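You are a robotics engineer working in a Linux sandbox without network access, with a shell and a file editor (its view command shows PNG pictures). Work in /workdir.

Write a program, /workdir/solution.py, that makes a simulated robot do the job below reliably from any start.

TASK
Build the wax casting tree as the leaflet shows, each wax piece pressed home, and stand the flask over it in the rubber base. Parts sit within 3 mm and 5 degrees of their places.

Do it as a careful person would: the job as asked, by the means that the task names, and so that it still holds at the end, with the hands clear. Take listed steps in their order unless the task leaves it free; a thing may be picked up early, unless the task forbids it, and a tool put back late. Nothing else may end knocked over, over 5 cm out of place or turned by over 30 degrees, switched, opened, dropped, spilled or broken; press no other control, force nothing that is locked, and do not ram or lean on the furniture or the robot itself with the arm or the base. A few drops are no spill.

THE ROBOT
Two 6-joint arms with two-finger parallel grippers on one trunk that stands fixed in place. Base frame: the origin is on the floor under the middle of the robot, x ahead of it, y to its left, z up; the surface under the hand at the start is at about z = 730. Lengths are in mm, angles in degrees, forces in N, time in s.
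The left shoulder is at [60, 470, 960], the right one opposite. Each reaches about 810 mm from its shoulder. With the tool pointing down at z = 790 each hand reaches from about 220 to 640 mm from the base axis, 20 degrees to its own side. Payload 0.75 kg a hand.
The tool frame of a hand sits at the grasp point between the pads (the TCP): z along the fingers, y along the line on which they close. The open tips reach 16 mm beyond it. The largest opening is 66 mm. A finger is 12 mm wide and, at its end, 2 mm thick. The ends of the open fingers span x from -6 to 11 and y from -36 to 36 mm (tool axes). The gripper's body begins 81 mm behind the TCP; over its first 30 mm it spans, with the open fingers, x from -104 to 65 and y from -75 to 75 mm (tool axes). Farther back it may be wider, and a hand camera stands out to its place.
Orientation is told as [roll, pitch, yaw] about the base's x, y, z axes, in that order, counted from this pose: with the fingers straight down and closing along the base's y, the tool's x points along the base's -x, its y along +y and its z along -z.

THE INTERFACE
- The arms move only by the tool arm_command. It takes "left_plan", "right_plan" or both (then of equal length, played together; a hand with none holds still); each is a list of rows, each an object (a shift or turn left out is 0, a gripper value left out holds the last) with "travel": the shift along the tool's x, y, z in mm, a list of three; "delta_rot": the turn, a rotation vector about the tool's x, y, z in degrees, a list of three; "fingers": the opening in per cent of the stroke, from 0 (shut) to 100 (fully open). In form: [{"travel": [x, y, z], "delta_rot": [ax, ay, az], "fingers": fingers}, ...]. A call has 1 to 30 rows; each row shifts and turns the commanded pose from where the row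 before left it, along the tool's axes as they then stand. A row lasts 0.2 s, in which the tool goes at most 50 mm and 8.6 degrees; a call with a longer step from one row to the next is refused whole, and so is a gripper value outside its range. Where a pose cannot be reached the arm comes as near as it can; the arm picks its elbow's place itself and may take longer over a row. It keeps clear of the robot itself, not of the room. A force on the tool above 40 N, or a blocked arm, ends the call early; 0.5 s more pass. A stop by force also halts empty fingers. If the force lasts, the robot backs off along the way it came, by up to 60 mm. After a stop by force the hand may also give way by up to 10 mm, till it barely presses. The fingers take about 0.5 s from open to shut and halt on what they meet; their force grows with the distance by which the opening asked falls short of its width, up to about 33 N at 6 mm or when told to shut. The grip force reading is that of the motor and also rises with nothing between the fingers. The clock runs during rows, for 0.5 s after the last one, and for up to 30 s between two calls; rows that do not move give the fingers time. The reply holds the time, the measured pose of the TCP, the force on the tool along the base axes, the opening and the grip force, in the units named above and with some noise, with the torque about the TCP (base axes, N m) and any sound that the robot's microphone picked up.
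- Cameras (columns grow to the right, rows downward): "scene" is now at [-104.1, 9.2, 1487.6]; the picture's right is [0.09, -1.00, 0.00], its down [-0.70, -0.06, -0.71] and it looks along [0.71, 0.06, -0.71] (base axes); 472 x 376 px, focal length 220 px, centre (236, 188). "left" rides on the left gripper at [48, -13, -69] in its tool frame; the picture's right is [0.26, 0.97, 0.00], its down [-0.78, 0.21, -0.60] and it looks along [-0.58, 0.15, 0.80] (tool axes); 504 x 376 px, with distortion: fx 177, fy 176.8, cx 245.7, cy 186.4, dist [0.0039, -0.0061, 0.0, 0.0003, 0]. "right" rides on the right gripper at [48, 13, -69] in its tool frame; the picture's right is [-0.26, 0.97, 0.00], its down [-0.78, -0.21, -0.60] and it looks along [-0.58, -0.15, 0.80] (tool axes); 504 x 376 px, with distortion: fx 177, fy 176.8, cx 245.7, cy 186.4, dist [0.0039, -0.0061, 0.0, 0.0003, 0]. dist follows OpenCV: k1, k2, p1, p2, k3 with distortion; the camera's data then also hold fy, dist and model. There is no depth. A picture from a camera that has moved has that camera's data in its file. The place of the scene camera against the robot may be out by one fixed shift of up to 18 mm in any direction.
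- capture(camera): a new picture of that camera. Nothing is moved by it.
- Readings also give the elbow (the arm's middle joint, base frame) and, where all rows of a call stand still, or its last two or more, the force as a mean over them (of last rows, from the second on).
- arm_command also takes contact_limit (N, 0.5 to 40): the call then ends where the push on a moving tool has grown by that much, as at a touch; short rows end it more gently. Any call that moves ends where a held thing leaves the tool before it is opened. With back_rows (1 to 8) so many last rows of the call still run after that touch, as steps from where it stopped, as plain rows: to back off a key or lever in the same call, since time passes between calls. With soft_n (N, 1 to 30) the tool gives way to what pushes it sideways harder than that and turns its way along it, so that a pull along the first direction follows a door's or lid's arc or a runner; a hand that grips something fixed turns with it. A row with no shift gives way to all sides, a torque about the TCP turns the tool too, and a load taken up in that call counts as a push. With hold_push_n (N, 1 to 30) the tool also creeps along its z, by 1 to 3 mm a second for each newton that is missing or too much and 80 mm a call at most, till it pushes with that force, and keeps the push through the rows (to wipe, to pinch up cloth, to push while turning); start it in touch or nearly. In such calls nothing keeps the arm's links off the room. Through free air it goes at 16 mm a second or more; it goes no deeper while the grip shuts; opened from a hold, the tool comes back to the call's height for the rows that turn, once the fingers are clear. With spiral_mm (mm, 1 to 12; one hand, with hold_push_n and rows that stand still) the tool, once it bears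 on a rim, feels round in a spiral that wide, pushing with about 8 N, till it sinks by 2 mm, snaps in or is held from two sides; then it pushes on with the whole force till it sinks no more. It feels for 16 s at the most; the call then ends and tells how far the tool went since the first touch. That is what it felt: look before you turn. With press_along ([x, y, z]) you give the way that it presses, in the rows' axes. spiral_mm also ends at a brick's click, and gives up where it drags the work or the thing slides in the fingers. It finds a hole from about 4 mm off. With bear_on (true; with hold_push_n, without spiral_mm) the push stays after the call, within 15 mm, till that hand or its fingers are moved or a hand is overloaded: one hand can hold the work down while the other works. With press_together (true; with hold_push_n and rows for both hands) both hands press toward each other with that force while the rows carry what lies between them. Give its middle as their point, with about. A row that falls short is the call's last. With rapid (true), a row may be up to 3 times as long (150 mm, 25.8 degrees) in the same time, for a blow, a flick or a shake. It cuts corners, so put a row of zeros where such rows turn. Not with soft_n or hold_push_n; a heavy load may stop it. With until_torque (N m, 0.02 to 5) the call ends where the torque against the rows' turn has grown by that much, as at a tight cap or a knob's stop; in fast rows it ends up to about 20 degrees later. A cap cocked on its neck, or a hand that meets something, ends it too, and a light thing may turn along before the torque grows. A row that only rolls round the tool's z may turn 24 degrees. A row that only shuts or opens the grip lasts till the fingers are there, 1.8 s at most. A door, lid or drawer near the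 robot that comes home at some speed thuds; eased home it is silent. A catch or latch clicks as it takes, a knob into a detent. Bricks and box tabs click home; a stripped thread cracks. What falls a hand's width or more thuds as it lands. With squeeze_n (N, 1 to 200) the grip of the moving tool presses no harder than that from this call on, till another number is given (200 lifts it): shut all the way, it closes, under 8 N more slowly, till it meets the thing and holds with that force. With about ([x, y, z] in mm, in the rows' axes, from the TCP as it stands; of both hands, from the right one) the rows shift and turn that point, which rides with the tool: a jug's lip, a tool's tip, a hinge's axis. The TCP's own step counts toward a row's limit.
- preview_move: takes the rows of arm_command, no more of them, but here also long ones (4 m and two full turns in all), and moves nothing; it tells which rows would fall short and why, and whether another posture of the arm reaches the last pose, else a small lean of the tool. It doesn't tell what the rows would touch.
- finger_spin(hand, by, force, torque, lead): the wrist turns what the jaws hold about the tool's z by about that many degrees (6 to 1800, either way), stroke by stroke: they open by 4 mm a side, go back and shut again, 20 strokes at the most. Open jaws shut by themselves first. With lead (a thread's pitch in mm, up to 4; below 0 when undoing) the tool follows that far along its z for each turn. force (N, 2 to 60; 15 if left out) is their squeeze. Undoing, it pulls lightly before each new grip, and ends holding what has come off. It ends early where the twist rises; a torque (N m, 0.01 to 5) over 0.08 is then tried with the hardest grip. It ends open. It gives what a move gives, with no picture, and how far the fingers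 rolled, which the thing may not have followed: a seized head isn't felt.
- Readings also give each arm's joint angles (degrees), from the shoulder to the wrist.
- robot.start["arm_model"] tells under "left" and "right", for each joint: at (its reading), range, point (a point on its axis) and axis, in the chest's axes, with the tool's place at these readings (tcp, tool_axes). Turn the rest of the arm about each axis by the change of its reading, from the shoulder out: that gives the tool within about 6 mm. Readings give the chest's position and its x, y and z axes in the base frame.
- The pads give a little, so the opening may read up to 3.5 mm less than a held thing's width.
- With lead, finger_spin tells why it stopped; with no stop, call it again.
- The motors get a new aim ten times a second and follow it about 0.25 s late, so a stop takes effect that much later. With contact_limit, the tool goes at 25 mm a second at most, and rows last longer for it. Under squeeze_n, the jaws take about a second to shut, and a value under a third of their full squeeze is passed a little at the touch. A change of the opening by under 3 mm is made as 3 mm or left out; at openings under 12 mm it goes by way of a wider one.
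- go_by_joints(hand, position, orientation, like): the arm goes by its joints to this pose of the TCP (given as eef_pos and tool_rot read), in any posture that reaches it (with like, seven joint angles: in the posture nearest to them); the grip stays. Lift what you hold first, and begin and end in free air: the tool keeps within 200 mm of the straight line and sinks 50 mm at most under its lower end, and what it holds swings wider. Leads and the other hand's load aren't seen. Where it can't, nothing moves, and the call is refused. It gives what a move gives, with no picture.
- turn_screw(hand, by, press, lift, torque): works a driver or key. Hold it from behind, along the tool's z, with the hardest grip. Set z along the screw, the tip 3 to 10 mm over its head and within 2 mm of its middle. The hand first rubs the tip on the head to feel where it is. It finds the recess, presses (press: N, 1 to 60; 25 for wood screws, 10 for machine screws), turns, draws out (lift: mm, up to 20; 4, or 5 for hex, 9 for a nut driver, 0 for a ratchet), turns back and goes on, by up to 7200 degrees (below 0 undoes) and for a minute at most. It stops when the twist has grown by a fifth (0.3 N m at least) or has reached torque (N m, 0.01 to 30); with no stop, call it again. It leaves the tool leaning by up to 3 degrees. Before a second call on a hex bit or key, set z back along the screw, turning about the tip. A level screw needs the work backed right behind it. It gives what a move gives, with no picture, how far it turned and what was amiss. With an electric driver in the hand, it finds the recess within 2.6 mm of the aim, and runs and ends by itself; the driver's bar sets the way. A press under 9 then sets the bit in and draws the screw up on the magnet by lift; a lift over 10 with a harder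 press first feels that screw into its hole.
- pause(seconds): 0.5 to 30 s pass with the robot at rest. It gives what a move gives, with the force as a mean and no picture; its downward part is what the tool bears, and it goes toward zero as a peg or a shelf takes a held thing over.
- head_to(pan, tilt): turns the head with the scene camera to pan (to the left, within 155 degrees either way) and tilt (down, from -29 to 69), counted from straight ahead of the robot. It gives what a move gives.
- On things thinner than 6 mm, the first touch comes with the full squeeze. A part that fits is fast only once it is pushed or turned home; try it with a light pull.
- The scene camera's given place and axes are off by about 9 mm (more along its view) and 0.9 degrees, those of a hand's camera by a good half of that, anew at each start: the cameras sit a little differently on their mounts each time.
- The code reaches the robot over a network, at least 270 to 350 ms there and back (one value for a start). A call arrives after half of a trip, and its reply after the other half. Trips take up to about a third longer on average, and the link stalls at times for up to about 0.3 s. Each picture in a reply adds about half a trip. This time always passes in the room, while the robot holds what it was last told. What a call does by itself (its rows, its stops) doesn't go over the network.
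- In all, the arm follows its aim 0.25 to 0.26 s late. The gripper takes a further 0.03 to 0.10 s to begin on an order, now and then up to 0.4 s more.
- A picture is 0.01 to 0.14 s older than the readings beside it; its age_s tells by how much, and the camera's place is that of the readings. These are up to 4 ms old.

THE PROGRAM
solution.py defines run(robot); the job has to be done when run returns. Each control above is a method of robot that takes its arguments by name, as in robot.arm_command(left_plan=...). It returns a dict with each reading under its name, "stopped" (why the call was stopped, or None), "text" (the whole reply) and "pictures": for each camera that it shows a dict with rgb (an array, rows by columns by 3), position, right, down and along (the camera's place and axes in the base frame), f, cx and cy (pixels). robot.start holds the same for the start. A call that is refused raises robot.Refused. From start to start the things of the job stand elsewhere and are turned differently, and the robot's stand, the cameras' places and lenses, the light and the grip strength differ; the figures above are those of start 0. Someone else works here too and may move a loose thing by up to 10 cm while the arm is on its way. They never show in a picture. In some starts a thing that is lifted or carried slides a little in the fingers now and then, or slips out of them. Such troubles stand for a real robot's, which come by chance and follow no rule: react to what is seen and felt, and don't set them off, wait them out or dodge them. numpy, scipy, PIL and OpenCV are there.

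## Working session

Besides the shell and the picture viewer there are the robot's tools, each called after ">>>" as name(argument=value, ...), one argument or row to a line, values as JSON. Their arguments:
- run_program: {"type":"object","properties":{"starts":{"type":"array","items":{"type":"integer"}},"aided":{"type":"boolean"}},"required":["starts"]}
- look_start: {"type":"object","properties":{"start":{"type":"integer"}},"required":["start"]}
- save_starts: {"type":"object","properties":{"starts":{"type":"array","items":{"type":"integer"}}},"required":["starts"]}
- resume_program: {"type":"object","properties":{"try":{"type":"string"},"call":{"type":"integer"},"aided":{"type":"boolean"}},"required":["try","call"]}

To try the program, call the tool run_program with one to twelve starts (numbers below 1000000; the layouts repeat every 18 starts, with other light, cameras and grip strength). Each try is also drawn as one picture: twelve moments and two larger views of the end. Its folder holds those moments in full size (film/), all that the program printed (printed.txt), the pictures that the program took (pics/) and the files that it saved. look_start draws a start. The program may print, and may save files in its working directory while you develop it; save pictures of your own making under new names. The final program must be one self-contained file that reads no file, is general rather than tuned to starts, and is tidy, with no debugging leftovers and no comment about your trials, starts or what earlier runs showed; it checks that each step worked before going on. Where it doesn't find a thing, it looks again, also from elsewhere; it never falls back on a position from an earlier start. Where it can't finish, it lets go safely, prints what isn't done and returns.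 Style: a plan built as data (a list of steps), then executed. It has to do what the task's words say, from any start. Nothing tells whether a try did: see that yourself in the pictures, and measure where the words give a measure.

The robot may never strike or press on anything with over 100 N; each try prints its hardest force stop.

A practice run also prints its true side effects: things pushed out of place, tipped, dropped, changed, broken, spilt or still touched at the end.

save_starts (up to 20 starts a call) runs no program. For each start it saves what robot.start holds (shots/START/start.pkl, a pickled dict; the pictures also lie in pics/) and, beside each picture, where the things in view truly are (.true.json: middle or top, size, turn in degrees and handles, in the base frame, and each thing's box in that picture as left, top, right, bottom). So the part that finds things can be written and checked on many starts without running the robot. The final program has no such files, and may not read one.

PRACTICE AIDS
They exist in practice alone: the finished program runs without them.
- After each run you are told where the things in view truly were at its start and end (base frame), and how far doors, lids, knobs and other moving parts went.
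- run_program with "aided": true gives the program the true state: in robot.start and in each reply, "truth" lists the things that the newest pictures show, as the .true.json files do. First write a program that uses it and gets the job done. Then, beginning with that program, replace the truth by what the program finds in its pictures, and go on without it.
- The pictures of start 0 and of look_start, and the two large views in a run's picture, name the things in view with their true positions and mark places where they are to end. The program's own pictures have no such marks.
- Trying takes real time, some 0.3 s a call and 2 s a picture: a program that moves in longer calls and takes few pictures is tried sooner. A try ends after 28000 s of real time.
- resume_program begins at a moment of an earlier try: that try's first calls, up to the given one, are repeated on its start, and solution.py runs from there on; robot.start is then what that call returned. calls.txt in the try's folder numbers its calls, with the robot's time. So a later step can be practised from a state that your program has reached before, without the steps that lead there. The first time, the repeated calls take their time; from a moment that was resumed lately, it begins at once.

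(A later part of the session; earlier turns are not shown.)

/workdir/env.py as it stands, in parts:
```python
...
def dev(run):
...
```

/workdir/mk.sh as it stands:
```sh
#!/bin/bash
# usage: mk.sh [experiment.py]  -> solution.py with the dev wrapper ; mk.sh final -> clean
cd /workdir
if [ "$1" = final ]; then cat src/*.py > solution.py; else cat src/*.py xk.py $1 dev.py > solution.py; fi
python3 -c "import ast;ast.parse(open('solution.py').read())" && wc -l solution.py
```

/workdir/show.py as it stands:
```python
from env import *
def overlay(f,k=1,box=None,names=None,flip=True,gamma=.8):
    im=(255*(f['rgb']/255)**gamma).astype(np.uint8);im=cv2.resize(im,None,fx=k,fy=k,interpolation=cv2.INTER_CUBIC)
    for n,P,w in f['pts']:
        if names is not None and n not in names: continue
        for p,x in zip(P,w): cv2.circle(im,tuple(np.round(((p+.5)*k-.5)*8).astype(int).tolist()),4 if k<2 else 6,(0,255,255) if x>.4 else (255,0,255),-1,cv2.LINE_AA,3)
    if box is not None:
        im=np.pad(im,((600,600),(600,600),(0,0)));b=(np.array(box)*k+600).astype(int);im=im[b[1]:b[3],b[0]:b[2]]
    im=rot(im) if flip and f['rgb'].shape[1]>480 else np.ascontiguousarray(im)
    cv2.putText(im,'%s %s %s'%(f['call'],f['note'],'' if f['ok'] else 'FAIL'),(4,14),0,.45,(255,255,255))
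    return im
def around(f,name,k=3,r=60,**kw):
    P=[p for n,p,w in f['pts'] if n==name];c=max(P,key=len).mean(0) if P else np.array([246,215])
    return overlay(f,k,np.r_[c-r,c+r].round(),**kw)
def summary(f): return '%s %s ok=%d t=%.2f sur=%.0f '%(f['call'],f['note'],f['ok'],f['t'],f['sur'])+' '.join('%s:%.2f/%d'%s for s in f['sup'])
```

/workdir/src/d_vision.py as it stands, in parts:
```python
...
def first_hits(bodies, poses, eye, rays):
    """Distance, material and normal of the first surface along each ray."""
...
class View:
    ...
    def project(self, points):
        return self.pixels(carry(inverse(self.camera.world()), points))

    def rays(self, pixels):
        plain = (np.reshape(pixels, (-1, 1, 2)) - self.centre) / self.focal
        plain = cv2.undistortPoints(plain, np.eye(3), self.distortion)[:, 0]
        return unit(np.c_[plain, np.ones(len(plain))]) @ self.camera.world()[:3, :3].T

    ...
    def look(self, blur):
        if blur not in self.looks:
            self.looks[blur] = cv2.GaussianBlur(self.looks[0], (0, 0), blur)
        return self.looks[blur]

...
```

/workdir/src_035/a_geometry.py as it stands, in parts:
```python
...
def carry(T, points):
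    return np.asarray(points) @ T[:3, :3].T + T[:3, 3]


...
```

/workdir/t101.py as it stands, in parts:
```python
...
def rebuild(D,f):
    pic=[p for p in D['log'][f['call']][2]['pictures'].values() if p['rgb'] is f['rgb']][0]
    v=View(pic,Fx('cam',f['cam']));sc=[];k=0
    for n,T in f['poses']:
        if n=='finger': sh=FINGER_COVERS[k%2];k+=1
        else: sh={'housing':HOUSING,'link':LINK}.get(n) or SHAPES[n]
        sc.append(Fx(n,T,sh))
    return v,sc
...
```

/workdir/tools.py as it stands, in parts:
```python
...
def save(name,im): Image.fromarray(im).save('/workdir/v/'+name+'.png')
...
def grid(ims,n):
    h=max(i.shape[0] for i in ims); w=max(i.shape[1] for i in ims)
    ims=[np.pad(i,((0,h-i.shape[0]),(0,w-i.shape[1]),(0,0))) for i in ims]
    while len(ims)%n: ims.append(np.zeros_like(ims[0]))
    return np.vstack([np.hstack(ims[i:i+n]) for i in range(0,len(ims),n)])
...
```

```bash
cd /workdir; export OMP_NUM_THREADS=1 OPENBLAS_NUM_THREADS=1; ./mk.sh xt.py; awk -F'[][ ]' '$2>=72' runs/036_start64/trace.txt | grep -v "STASH\|observer\|confirm\|held:" | cut -c1-170; cat > t111.py <<'E'
from show import *
D=dev('036_start57');seen={}
for f in D['fits']: seen[f['call']]=f
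C=[c for c in seen if 262<=c<=269 or 330<=c<=340 or 355<=c<=358 or 391<=c<=394 or 432<=c<=440];print(C)
save('a',grid([around(seen[c],'ring',2,90) for c in C],5))
E
python3 t111.py
```

```text
2286 solution.py
[79 217s]  shut: off [-0.4 -0.4  0.4  0.1 -0.3  0. ] gap 6.6 F [-4.  2.  2.]
[81 220s]   study 1 sup 0.86/72 f0.68 at [-114.5  314.4    0.9   -3.    -0.2    1.1] sd [1.14 1.54 1.41] slip [-0.5 -0.  -0.2 -0.2 -2.2  0. ]
[83 231s]   DROP at [-56. 246.  54.]
[86 240s]   TROUBLE the ring is not where it was
[93 262s]  inspect ring [ 70. 265.   7.] False [ 57.7 284.6   9.6  25.  122.5 -74.7] world [533.  286.5 743.3] sup 0.26/60
[101 290s]  inspect ring [ 65. 222.   7.] False [ 51.9 219.5  30.9 173.8  -3.7  35.9] world [528.5 236.4 754.1] sup 0.01/97
[109 324s]  inspect ring [-72. 248.   7.] True [-58.  248.7   0.6  -3.4 -89.8   0.2] world [393.6 267.9 740.5] sup 0.61/142
[109 324s] PICK left ring at [-109.9  240.2    5.1] tilt 42 askew 0 to [  0.  -27.   20.2]    cpu 37
[121 354s]  shut: off [-0.4 -0.2  0.3 -0.4 -0.7  0.5] gap 6.6 F [ 4. -1.  3.]
[123 358s]   study 1 sup 0.84/77 f0.72 at [-113.4  264.4    0.8   -3.    -0.6    1.7] sd [0.91 1.5  1.15] slip [-0.3  0.1 -0.3 -0.1 -2.3  0. ]
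[124 363s]   DROP at [  6.  10. 110.]
[127 370s]   TROUBLE the ring is not where it was
[134 393s]  inspect ring [ 70. 265.   7.] False [ 63.7 251.2  -2.8 -56.4   0.3   1.5] world [533.2 284.2 746.8] sup 0.01/96
[140 413s]  inspect ring [ 68. 220.   7.] False [  63.7  206.1   -1.9   10.7  -61.1 -160. ] world [530.1 235.8 751.1] sup 0.01/112
[148 443s]  inspect ring [-102. -230.    7.] False [ -89.9 -233.7  -17.4   61.9    7.8 -123. ] world [ 365.7 -222.   734.2] sup 0.00/0
[154 461s]  inspect ring [-108. -125.    7.] False [ -96.9 -124.9  -27.3   22.   -30.7   15.6] world [ 362.9 -113.8  726.8] sup 0.00/0
[161 483s]  inspect ring [52. 68.  7.] True [  75.8   58.1    3.2 -116.9   30.4  125.1] world [527.4  81.7 743.5] sup 0.53/185
[161 483s] PICK left ring at [-58.9 248.5   1.4] tilt 70 askew 0 to [-110.  290.    5.] relay EDGE LOW cpu 56
[172 517s]  shut: off [ 1.8  1.1  0.1 -0.2  0.6  0.4] gap 21.0 F [ 2.  0. 14.]
[174 520s]   study 1 sup 0.63/245 f0.89 at [  6.1 -69.2  26.1 -42.3 -83.5 -39.6] sd [1.07 0.21 0.18] slip [ 2.4  0.1  1.7  4.5  1.8 -0.1]
[180 539s]   study 11 sup 0.76/157 f1.00 at [ 1.9  1.6 32.7  0.6 -1.9 -0.8] sd [0.41 0.31 0.22] slip [-0.4  0.5  1.6  4.   4.5 -0.7]
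[180 539s]   TROUBLE the ring sits askew in the fingers
[184 547s]   study 11 sup 0.72/201 f1.00 at [-0.3  0.6 33.3  0.6 -1.7 -0.8] sd [0.43 0.3  0.19] slip [-0.3  0.6  1.7  3.6  6.5 -1.1]
[184 547s]   TROUBLE the ring sits askew in the fingers
[198 600s]  inspect ring [ 70. 272.   7.] False [ 58.5 285.1  12.4 121.  -17.7  31.6] world [532.8 287.8 742.9] sup 0.03/59
[206 629s]  inspect ring [ 65. 222.   7.] False [ 63.6 198.9   0.8 -73.  -19.7 -16.7] world [531.2 233.9 744.7] sup 0.30/134
[214 657s]  inspect ring [-20. 218.   7.] False [-10.3 225.9   5.3 -37.9  26.8 127.9] world [453.4 253.1 759.1] sup 0.43/42
[222 687s]  inspect ring [ 68. 310.   7.] False [ 69.1 296.7   2.5  37.6 137.9 -29.9] world [546.4 305.4 728.2] sup 0.00/0
[229 710s]  inspect ring [-108.   75.    7.] False [-122.5   65.8    6.7 -118.9  -18.1  -97.8] world [361.8  92.5 743.6] sup 0.43/181
[236 735s]  inspect ring [ 70. 120.   7.] False [ 36.2 105.6  53.1  45.5 144.5   0.6] world [513.2 120.8 776.6] sup 0.00/140
[243 759s]  inspect ring [-110.  122.    7.] False [-98.8  93.4   3.1 -28.   39.1  99.8] world [370.3 123.6 756. ] sup 0.00/58
[250 783s]  inspect ring [-20. 122.   7.] True [  -7.9  158.9   45.3  -36.4 -158.8   60.6] world [456.7 165.8 771.2] sup 0.63/87
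[250 783s] PICK left ring at [-109.8  190.     4.8] tilt 42 askew 0 to [  0.  -27.   20.2]    cpu 85
[262 814s]  shut: off [-0.2 -0.4 -0.  -0.2 -0.4  0.3] gap 6.6 F [ 3. -0.  1.]
[264 818s]   study 1 sup 0.80/79 f0.79 at [-111.3  213.9    1.5   -3.1   -1.7    1.3] sd [0.44 1.47 0.71] slip [-0.2  0.2  0.1  0.5 -3.   0. ]
[269 835s]   study 11 sup 0.86/71 f0.91 at [-2.   3.2 28.1  3.6 -0.1 -0.5] sd [0.16 0.18 0.11] slip [ 0.8 -0.   0.6  1.1  0.1 -0.4]
[272 840s]   study 11 sup 0.89/71 f0.94 at [-2.2  1.3 14.5 -0.4  0.3 -0. ] sd [0.14 0.15 0.09] slip [ 0.9 -0.1  0.6  1.1 -0.5 -0.4]
[275 846s]   lower True 2: (-1.9 -0.6|10.4|3) (0.5 -0.0|9.7|2) (0.3 -0.1|8.7|3)
[276 850s]   enter None 4~: (-1.8 -0.1|1.5|3) []
[279 851s]   study 11 sup 0.69/55 f1.00 at [-0.7 -0.4  1.5 -2.7 -0.8 -0.8] sd [0.2  0.2  0.09] slip [ 0.8  0.1  0.4  1.5 -3.7 -0.8]
[282 858s]   push 8: (1.1 0.0|0.5|12) 12: (1.2 0.1|0.4|9) 16: (0.6 -0.0|-0.6|10) ['snap']
[286 865s]  released ring at [-0.2 -0.  -0.   0.  -0.2  1.3] sup 0.87/129 base [-0.9  0.5 -0.2  0.   0.1 -2. ]
[286 865s] PICK left ring at [-109.8  140.2    4.7] tilt 42 askew 0 to [27.   0.  20.2]    cpu 94
[297 888s]  shut: off [ 0.3  0.5  0.3  0.5  0.8 -0.5] gap 6.6 F [ 1. -0. -1.]
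[299 891s]   study 1 sup 0.68/99 f0.49 at [-138.4  134.7   -0.2   -2.9   -0.3    0.2] sd [0.51 1.36 0.62] slip [ 0.7 -0.1 -0.1  0.4 -4.  -0.6]
[300 898s]   DROP at [25.  2. 64.]
[302 902s]   TROUBLE the ring is not where it was
[310 936s]  inspect ring [ 70. 268.   7.] False [ 61.9 253.3   2.2  -9.7 118.5 113.4] world [533.5 288.6 741. ] sup 0.00/0
[318 964s]  inspect ring [ 68. 222.   7.] False [ 64.6 201.9  -1.6 -30.4  81.6 145.8] world [529.9 234.6 746.3] sup 0.03/101
[326 990s]  inspect ring [-108.   78.    7.] True [-124.3   67.9    9.9 -125.3  -19.2  -99.1] world [360.5  93.2 745.7] sup 0.61/171
[326 990s] PICK left ring at [-124.3   67.9    9.9] tilt 66 askew 0 to [-110.  290.    5.] relay EDGE LOW cpu 110
[336 1017s]   TROUBLE the left hand has come down on something
[345 1046s]  inspect ring [ 70. 268.   7.] False [ 59.8 252.3   4.4  10.2 117.8 124. ] world [532.8 287.3 744.6] sup 0.00/66
[352 1068s]  inspect ring [ 68. 222.   7.] False [  53.2  203.3    9.4    7.7  -57.1 -166.3] world [520.7 231.6 762.8] sup 0.03/194
[359 1093s]  inspect ring [-108.   78.    7.] True [-121.6   66.4    6.2  -17.9   98.7   26.3] world [362.8  92.9 742.9] sup 0.58/167
[359 1093s] PICK left ring at [76.  57.9  3.5] tilt 66 askew 0 to [-110.  290.    5.] relay EDGE LOW cpu 128
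[368 1126s]  shut: off [ 0.7  0.3 -0.   0.2  0.1  0.2] gap 20.8 F [ 2. -0.  8.]
[370 1130s]   study 1 sup 0.56/232 f0.93 at [ 31.3 295.9  22.3  54.4  79.2 -48.9] sd [1.21 0.22 0.16] slip [ 1.  -0.2  0.5  1.5  3.8 -0.1]
[376 1148s]   study 1111 sup 0.74/122 f1.00 at [ 2.1  2.2 35.   0.9  3.4  0.6] sd [0.52 0.33 0.19] slip [2.1 1.2 0.8 2.  8.  0.3]
[376 1148s]   TROUBLE the ring sits askew in the fingers
[380 1156s]   study 11 sup 0.72/183 f1.00 at [-0.6  0.7 33.8 -0.1 -0.3 -0.5] sd [0.41 0.32 0.16] slip [ 0.9  1.2  0.8  1.9  8.  -0.3]
[380 1156s]   TROUBLE the ring sits askew in the fingers
[394 1212s]  inspect ring [ 70. 265.   7.] False [ 73.9 258.6 -18.6 -44.4 -22.4  -6.9] world [538.2 288.5 732.3] sup 0.00/0
[400 1233s]  inspect ring [ 68. 222.   7.] False [ 59.6 200.4   6.1 -16.3 100.  134.7] world [528.4 235.  750.4] sup 0.36/130
[408 1258s]  inspect ring [ 52. -60.   7.] True [ 39.9 -84.2   6.6 -49.6  84.3  40.1] world [517.7 -51.7 744.2] sup 0.62/185
[408 1258s] PICK left ring at [-121.8   66.2    5.1] tilt 54 askew 0 to [-110.  140.    5.] relay EDGE LOW cpu 148
[413 1280s]   TROUBLE the ring is not where it was
[422 1312s]  inspect ring [-108.   82.    7.] False [-125.4   82.3    8.2 -134.2   21.8 -117.4] world [361.   97.6 745.1] sup 0.36/171
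[430 1342s]  inspect ring [ 65. 272.   7.] False [ 60.5 251.    5.3 -90.  -13.9 -23.1] world [532.1 286.2 744.4] sup 0.34/92
[438 1371s]  inspect ring [ 65. 220.   7.] False [ 67.3 204.4  -5.9 -30.4  70.4 161.8] world [531.3 234.6 744.7] sup 0.01/120
[446 1406s]  inspect ring [-110.  120.    7.] False [-119.8  111.9   25.2  126.5  -36.1   60.3] world [358.4 117.5 755.7] sup 0.32/126
[456 1440s]  inspect ring [-15. 218.   7.] False [-28.4 244.5  20.9 108.1  -5.6  31.3] world [446.9 245.9 755.3] sup 0.03/114
[464 1474s]  inspect ring [-20. 120.   7.] True [-16.8 142.7   8.5  -5.   -1.9 160.3] world [451.2 160.1 765.8] sup 0.67/49
[464 1474s] PICK left ring at [-16.8 142.7   8.5] tilt 42 askew 0 to [27.   0.  20.2]    cpu 169
[476 1508s]   TROUBLE the ring is not where it was
[476 1508s]  shut: off [-0.8 -0.   0.3  1.6  0.3  3.3] gap 21.6 F [ 1. -0. -1.]
[483 1535s]  inspect ring [-108.   82.    7.] False [-126.4   77.9    1.6  -61.5   63.   -64.4] world [360.1  97.4 743.6] sup 0.31/102
[490 1563s]  inspect ring [-110. -128.    7.] False [-112.9 -144.2    9.8  -24.   151.1   15.7] world [ 362.1 -121.4  733.4] sup 0.00/0
[499 1604s]  inspect ring [-110. -232.    7.] False [-115.3 -246.9    8.4 -161.6    3.6  -44.9] world [ 361.2 -225.2  732.9] sup 0.00/0
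[506 1628s]  inspect ring [ 65. 270.   7.] False [ 58.4 287.4  10.4  24.2 121.  -96.9] world [530.2 287.3 746.3] sup 0.06/126
[514 1654s]  inspect ring [ 68. 225.   7.] False [ 62.5 200.7   0.3 -20.8  90.3 139.8] world [530.3 234.7 746.7] sup 0.07/127
[523 1688s]  inspect ring [-110.  120.    7.] False [-120.3   98.1   30.5    8.4  132.8  -42.3] world [359.  106.6 759.3] sup 0.41/113
[530 1713s]  inspect ring [ 70. 302.   7.] False [ 78.2 263.  -32.  -35.3  48.4  87.3] world [549.4 294.9 717.9] sup 0.00/0
[542 1754s]  inspect ring [-108.   82.    7.] False [-126.1   80.     7.4 -124.3   26.4 -109. ] world [360.5  97.6 744.6] sup 0.32/172
[550 1783s]  inspect ring [ 65. 220.   7.] False [  47.4  202.8   23.3 -135.    15.6  -36.8] world [526.1 230.3 751. ] sup 0.09/111
[557 1809s]  inspect ring [-20. 262.   7.] False [-32.5 253.2  34.1 -31.4 133.5  55. ] world [443.2 284.3 763.2] sup 0.33/114
[564 1836s]  inspect ring [-110.  122.    7.] False [-93.4  77.5   8.2 -11.5 -59.  -19.6] world [361.  101.6 757. ] sup 0.42/105
[571 1862s]  inspect ring [ 62. 175.   7.] False [  79.3  191.2   10.1    1.1  -13.4 -178.5] world [548.4 211.4 767.3] sup 0.42/96
[578 1888s]  inspect ring [ 68. 270.   7.] False [ 56.9 284.7  15.2  16.5 140.4 -70.3] world [530.9 287.8 744.9] sup 0.34/64
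[585 1913s]  inspect ring [ 70. 122.   7.] False [ 52.9 112.8  41.3 -26.9  -6.3  89.3] world [515.5 134.3 797.1] sup 0.00/141
[592 1941s]  inspect ring [-112. -145.    7.] False [ -96.9 -123.5  -22.1   20.1  -38.6   48. ] world [ 363.5 -114.9  730.9] sup 0.00/0
[599 1966s]  inspect ring [-20. 122.   7.] False [ -4.7 132.4  11.6   1.6 -38.3 -52.1] world [454.5 154.7 765.7] sup 0.16/22
[599 1966s]   TROUBLE the ring is nowhere to be seen
[262, 264, 331, 333, 335, 339, 357, 358, 393, 394, 433, 435, 437]
```

View /workdir/v/a.png

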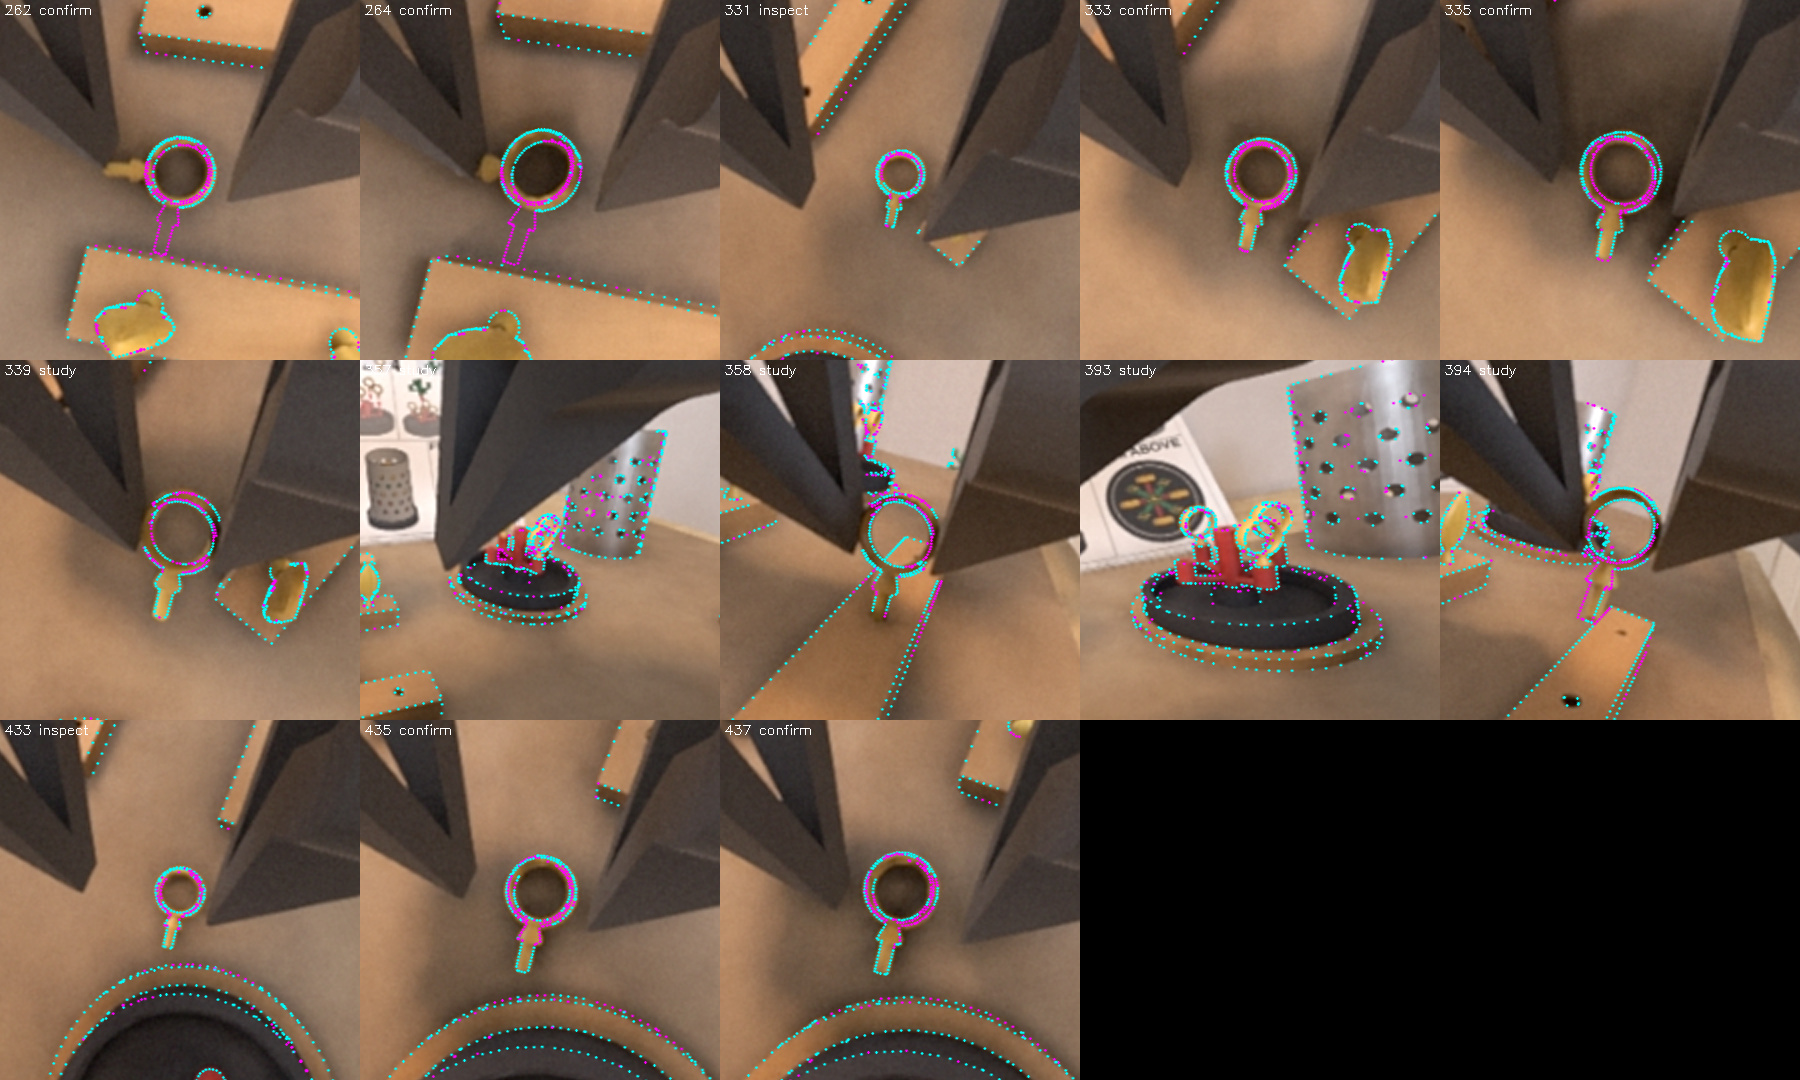

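```bash
cd /workdir; export OMP_NUM_THREADS=1 OPENBLAS_NUM_THREADS=1; cat > t112.py <<'E'
from t101 import *
ims=[];pl=[]
for run,call,ring in (('036_start64',87,[-58,248.7,3]),('036_start57',176,[-52,128,3]),('035_start56',266,None),('035_start70',16,None)):
    D=dev(run);f=[f for f in D['fits'] if f['rgb'].shape[1]<480 and f['call']>=call][0];v,sc=rebuild(D,f)
    B=[b for b in sc if b.name=='board'][0].T;px=box(range(0,472),range(0,376)).astype(np.float32);R=v.rays(px);d,m,n=first_hits(sc,[b.T for b in sc],f['cam'][:3,3],R)
    L=v.at(v.look(0),px);t=np.median(L[m==BOARD],0);L=L-t
    for mat,nm in((WOOD,'wood'),(YELLOW,'yellow'),(BOARD,'board'),(TABLE,'table')):
        x=L[m==mat];print(run,nm,len(x),'mean',x.mean(0),'gb pct',np.percentile(x[:,1],[10,50,90,99]),'gb-1.3rg',np.percentile(x[:,1]-1.3*x[:,0],[10,50,90,99]))
    c=v.project(carry(B,[-20,180,0])).astype(int);sl=np.s_[c[1]-35:c[1]+35,c[0]-55:c[0]+55]
    K=v.look(0)-t;g=lambda a:np.dstack([np.clip(a*400+40,0,255).astype(np.uint8)]*3)
    ims+=[cv2.resize(x[sl],None,fx=4,fy=4,interpolation=0) for x in(f['rgb'],g(K[...,1]),g(K[...,1]-1.3*K[...,0]))]
save('a',grid(ims,3))
E
python3 t112.py
```

```text
036_start64 wood 654 mean [0.09 0.16 0.09] gb pct [0.06 0.15 0.27 0.47] gb-1.3rg [-0.02  0.02  0.13  0.41]
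036_start64 yellow 85 mean [-0.    0.4   0.21] gb pct [0.2  0.43 0.59 0.67] gb-1.3rg [0.16 0.38 0.66 0.76]
036_start64 board 5408 mean [0.   0.01 0.  ] gb pct [-0.04  0.    0.08  0.27] gb-1.3rg [-0.03 -0.    0.04  0.3 ]
036_start64 table 9416 mean [0.08 0.04 0.15] gb pct [-0.02  0.04  0.09  0.25] gb-1.3rg [-0.44  0.06  0.09  0.15]
036_start57 wood 730 mean [0.08 0.14 0.01] gb pct [0.05 0.13 0.28 0.41] gb-1.3rg [-0.01  0.03  0.09  0.23]
036_start57 yellow 77 mean [0.02 0.25 0.1 ] gb pct [0.11 0.25 0.39 0.47] gb-1.3rg [0.12 0.19 0.38 0.46]
036_start57 board 5368 mean [-0.  0. -0.] gb pct [-0.04  0.    0.04  0.17] gb-1.3rg [-0.03  0.    0.04  0.12]
036_start57 table 8262 mean [0.07 0.   0.1 ] gb pct [-0.05 -0.    0.06  0.25] gb-1.3rg [-0.43  0.07  0.1   0.13]
035_start56 wood 1199 mean [0.09 0.14 0.02] gb pct [0.05 0.13 0.26 0.45] gb-1.3rg [-0.05  0.01  0.09  0.35]
035_start56 yellow 113 mean [-0.04  0.29  0.21] gb pct [0.09 0.31 0.48 0.54] gb-1.3rg [0.06 0.35 0.6  0.75]
035_start56 board 8102 mean [0.   0.   0.01] gb pct [-0.04  0.    0.04  0.23] gb-1.3rg [-0.04 -0.    0.03  0.26]
035_start56 table 12761 mean [0.09 0.01 0.08] gb pct [-0.05  0.    0.08  0.27] gb-1.3rg [-0.45  0.06  0.1   0.12]
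035_start70 wood 800 mean [ 0.12  0.2  -0.03] gb pct [0.09 0.17 0.31 0.4 ] gb-1.3rg [-0.    0.03  0.08  0.23]
035_start70 yellow 130 mean [0.1  0.32 0.03] gb pct [0.19 0.31 0.45 0.65] gb-1.3rg [0.12 0.17 0.26 0.41]
035_start70 board 7260 mean [-0.    0.01 -0.02] gb pct [-0.02  0.    0.06  0.17] gb-1.3rg [-0.02  0.    0.04  0.5 ]
035_start70 table 12303 mean [0.05 0.02 0.1 ] gb pct [-0.03  0.    0.08  0.27] gb-1.3rg [-0.4   0.07  0.1   0.12]
```

View /workdir/v/a.png

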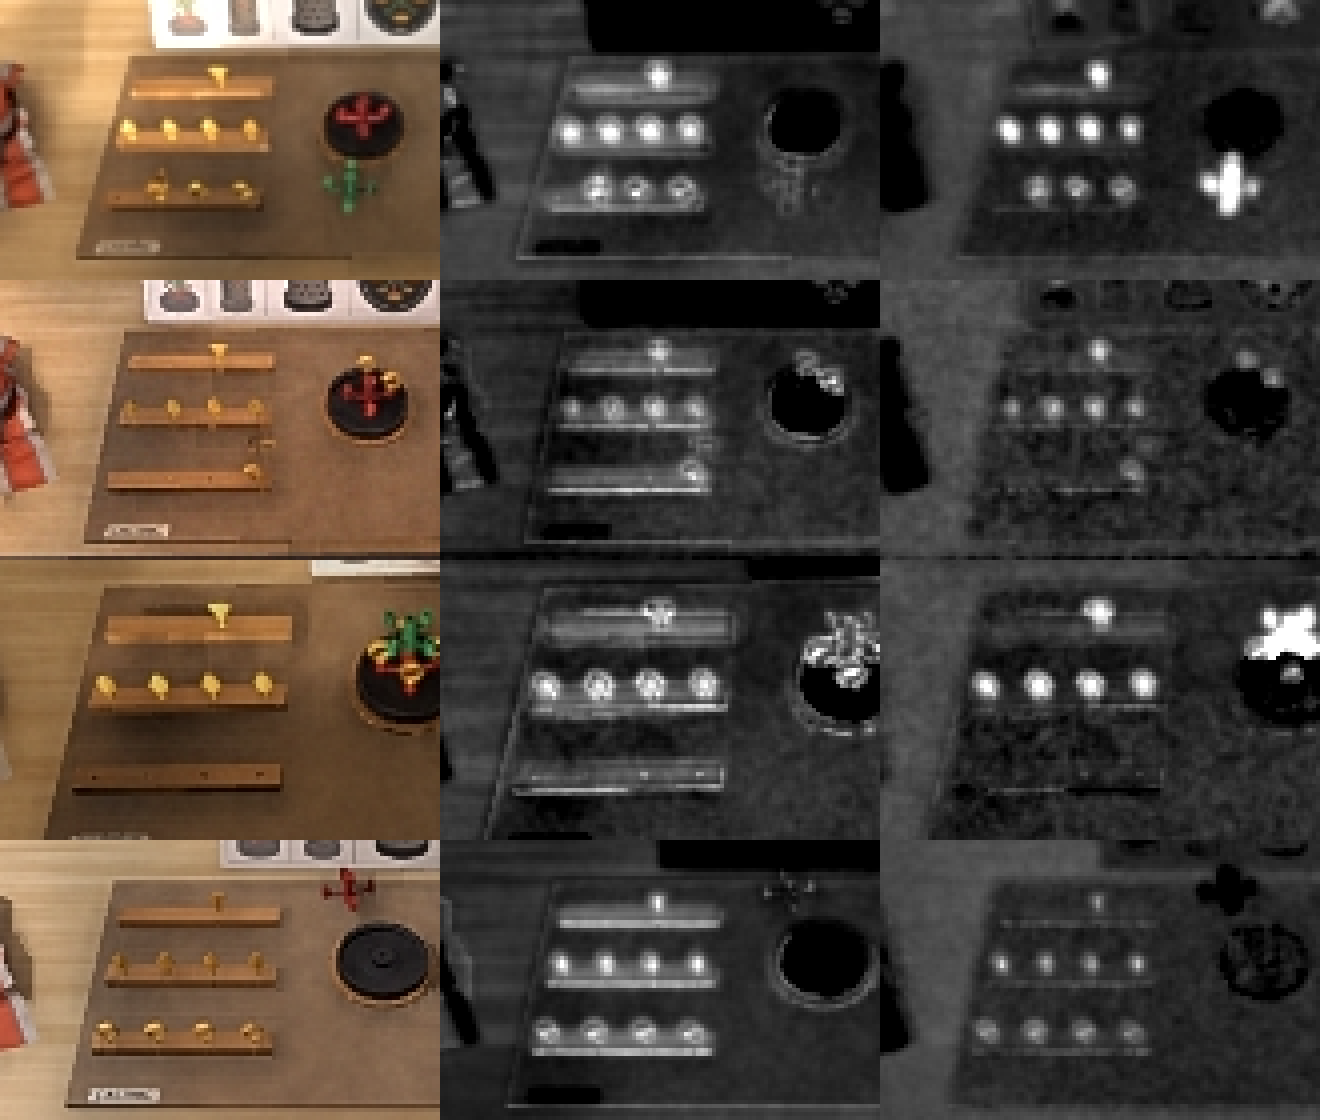

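```bash
cd /workdir && ls && wc -l src/* && cat mk.sh cfg.py ed.py
```

```text
ba.py
cfg.py
chg.pkl
dev.py
e1.py
e10.py
e11.py
e12.py
e13.py
e14.py
e2.py
e3.py
e4.py
e5.py
e6.py
e7.py
e8.py
e9.py
ed.py
env.py
fake.py
fing.pkl
fits12.pkl
fits30.pkl
kin.py
kit0.py
lib0.py
lib1.py
mk.sh
o1.txt
o2.txt
outl.pkl
p.py
pics
replay.py
runs
sf.py
shots
show.py
sol_032.py
solution.py
src
src_024
src_025
src_026
src_031
src_035
st
start0
t1.pkl
t1.py
t10.py
t100.py
t101.py
t102.py
t103.py
t104.py
t105.py
t106.py
t107.py
t108.py
t109.py
t11.py
t110.py
t111.py
t112.py
t12.py
t13.py
t14.py
t15.py
t16.py
t17.py
t18.py
t19.py
t2.pkl
t2.py
t20.py
t21.py
t22.py
t23.py
t24.py
t25.py
t3.py
t30.py
t31.py
t32.py
t33.py
t34.py
t35.py
t36.py
t4.py
t40.py
t41.py
t41b.py
t42.py
t42b.py
t43.py
t44.py
t45.py
t46.py
t47.py
t48.py
t49.py
t5.py
t50.py
t51.py
t52.py
t53.py
t54.py
t55.py
t56.py
t57.py
t58.py
t59.py
t6.py
t60.py
t61.py
t62.py
t63.py
t64.py
t65.py
t66.py
t67.py
t68.py
t69.py
t7.py
t70.py
t71.py
t72.py
t73.py
t74.py
t75.py
t76.py
t77.py
t8.py
t80.py
t81.py
t82.py
t83.py
t84.py
t85.py
t86.py
t87.py
t87b.py
t88.py
t89.py
t9.py
t90.py
t91.py
t92.py
t93.py
t94.py
t95.py
t96.py
t97.py
t98.py
t99.py
tools.py
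v
vis.py
x1.py
x10.py
x11.py
x12.py
x13.py
x2.py
x3.py
x4.py
x5.py
x6.py
x7.py
x8.py
x9.py
xf.py
xk.py
xk_old.py
xs.py
xt.py
yaws.py
   213 src/a_geometry.py
    88 src/b_models.py
    99 src/c_belief.py
   238 src/d_vision.py
   346 src/e_arm.py
    70 src/f_world.py
   177 src/g_motion.py
   232 src/h_search.py
   251 src/i_grasp.py
   307 src/j_handle.py
    97 src/k_job.py
  2118 total
#!/bin/bash
# usage: mk.sh [experiment.py]  -> solution.py with the dev wrapper ; mk.sh final -> clean
cd /workdir
if [ "$1" = final ]; then cat src/*.py > solution.py; else cat src/*.py xk.py $1 dev.py > solution.py; fi
python3 -c "import ast;ast.parse(open('solution.py').read())" && wc -l solution.py
import sys,re
s=open('/workdir/xt.py').read()
s=re.sub(r'exec_cfg=dict\(.*?\)#CFG',lambda m:'exec_cfg=dict(\nSTEPS=%s,\nDROPS=%s,\n)#CFG'%(sys.argv[1],sys.argv[2]),s,flags=re.S)
open('/workdir/xt.py','w').write(s)
def sub(f,a,b):
    import glob
    f=glob.glob('/workdir/src/'+f+'*')[0] if len(f)==1 else f
    s=open(f).read();assert s.count(a)==1,(f,a[:60],s.count(a));open(f,'w').write(s.replace(a,b))
def redef(f,name,new):
    "replace a top-level def/class (or method 'Class.meth') by new text"
    import glob,ast
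    f=glob.glob('/workdir/src/'+f+'*')[0];s=open(f).read();body=ast.parse(s).body
    for part in name.split('.'):
        node=[n for n in body if getattr(n,'name',None)==part][0];body=node.body
    L=s.split('\n');a=min([node.lineno]+[d.lineno for d in node.decorator_list])-1;b=node.end_lineno
    if new: L[a:b]=new.strip('\n').split('\n')
    else:
        while b<len(L) and not L[b]: b+=1
        L[a:b]=[]
    open(f,'w').write('\n'.join(L))
```

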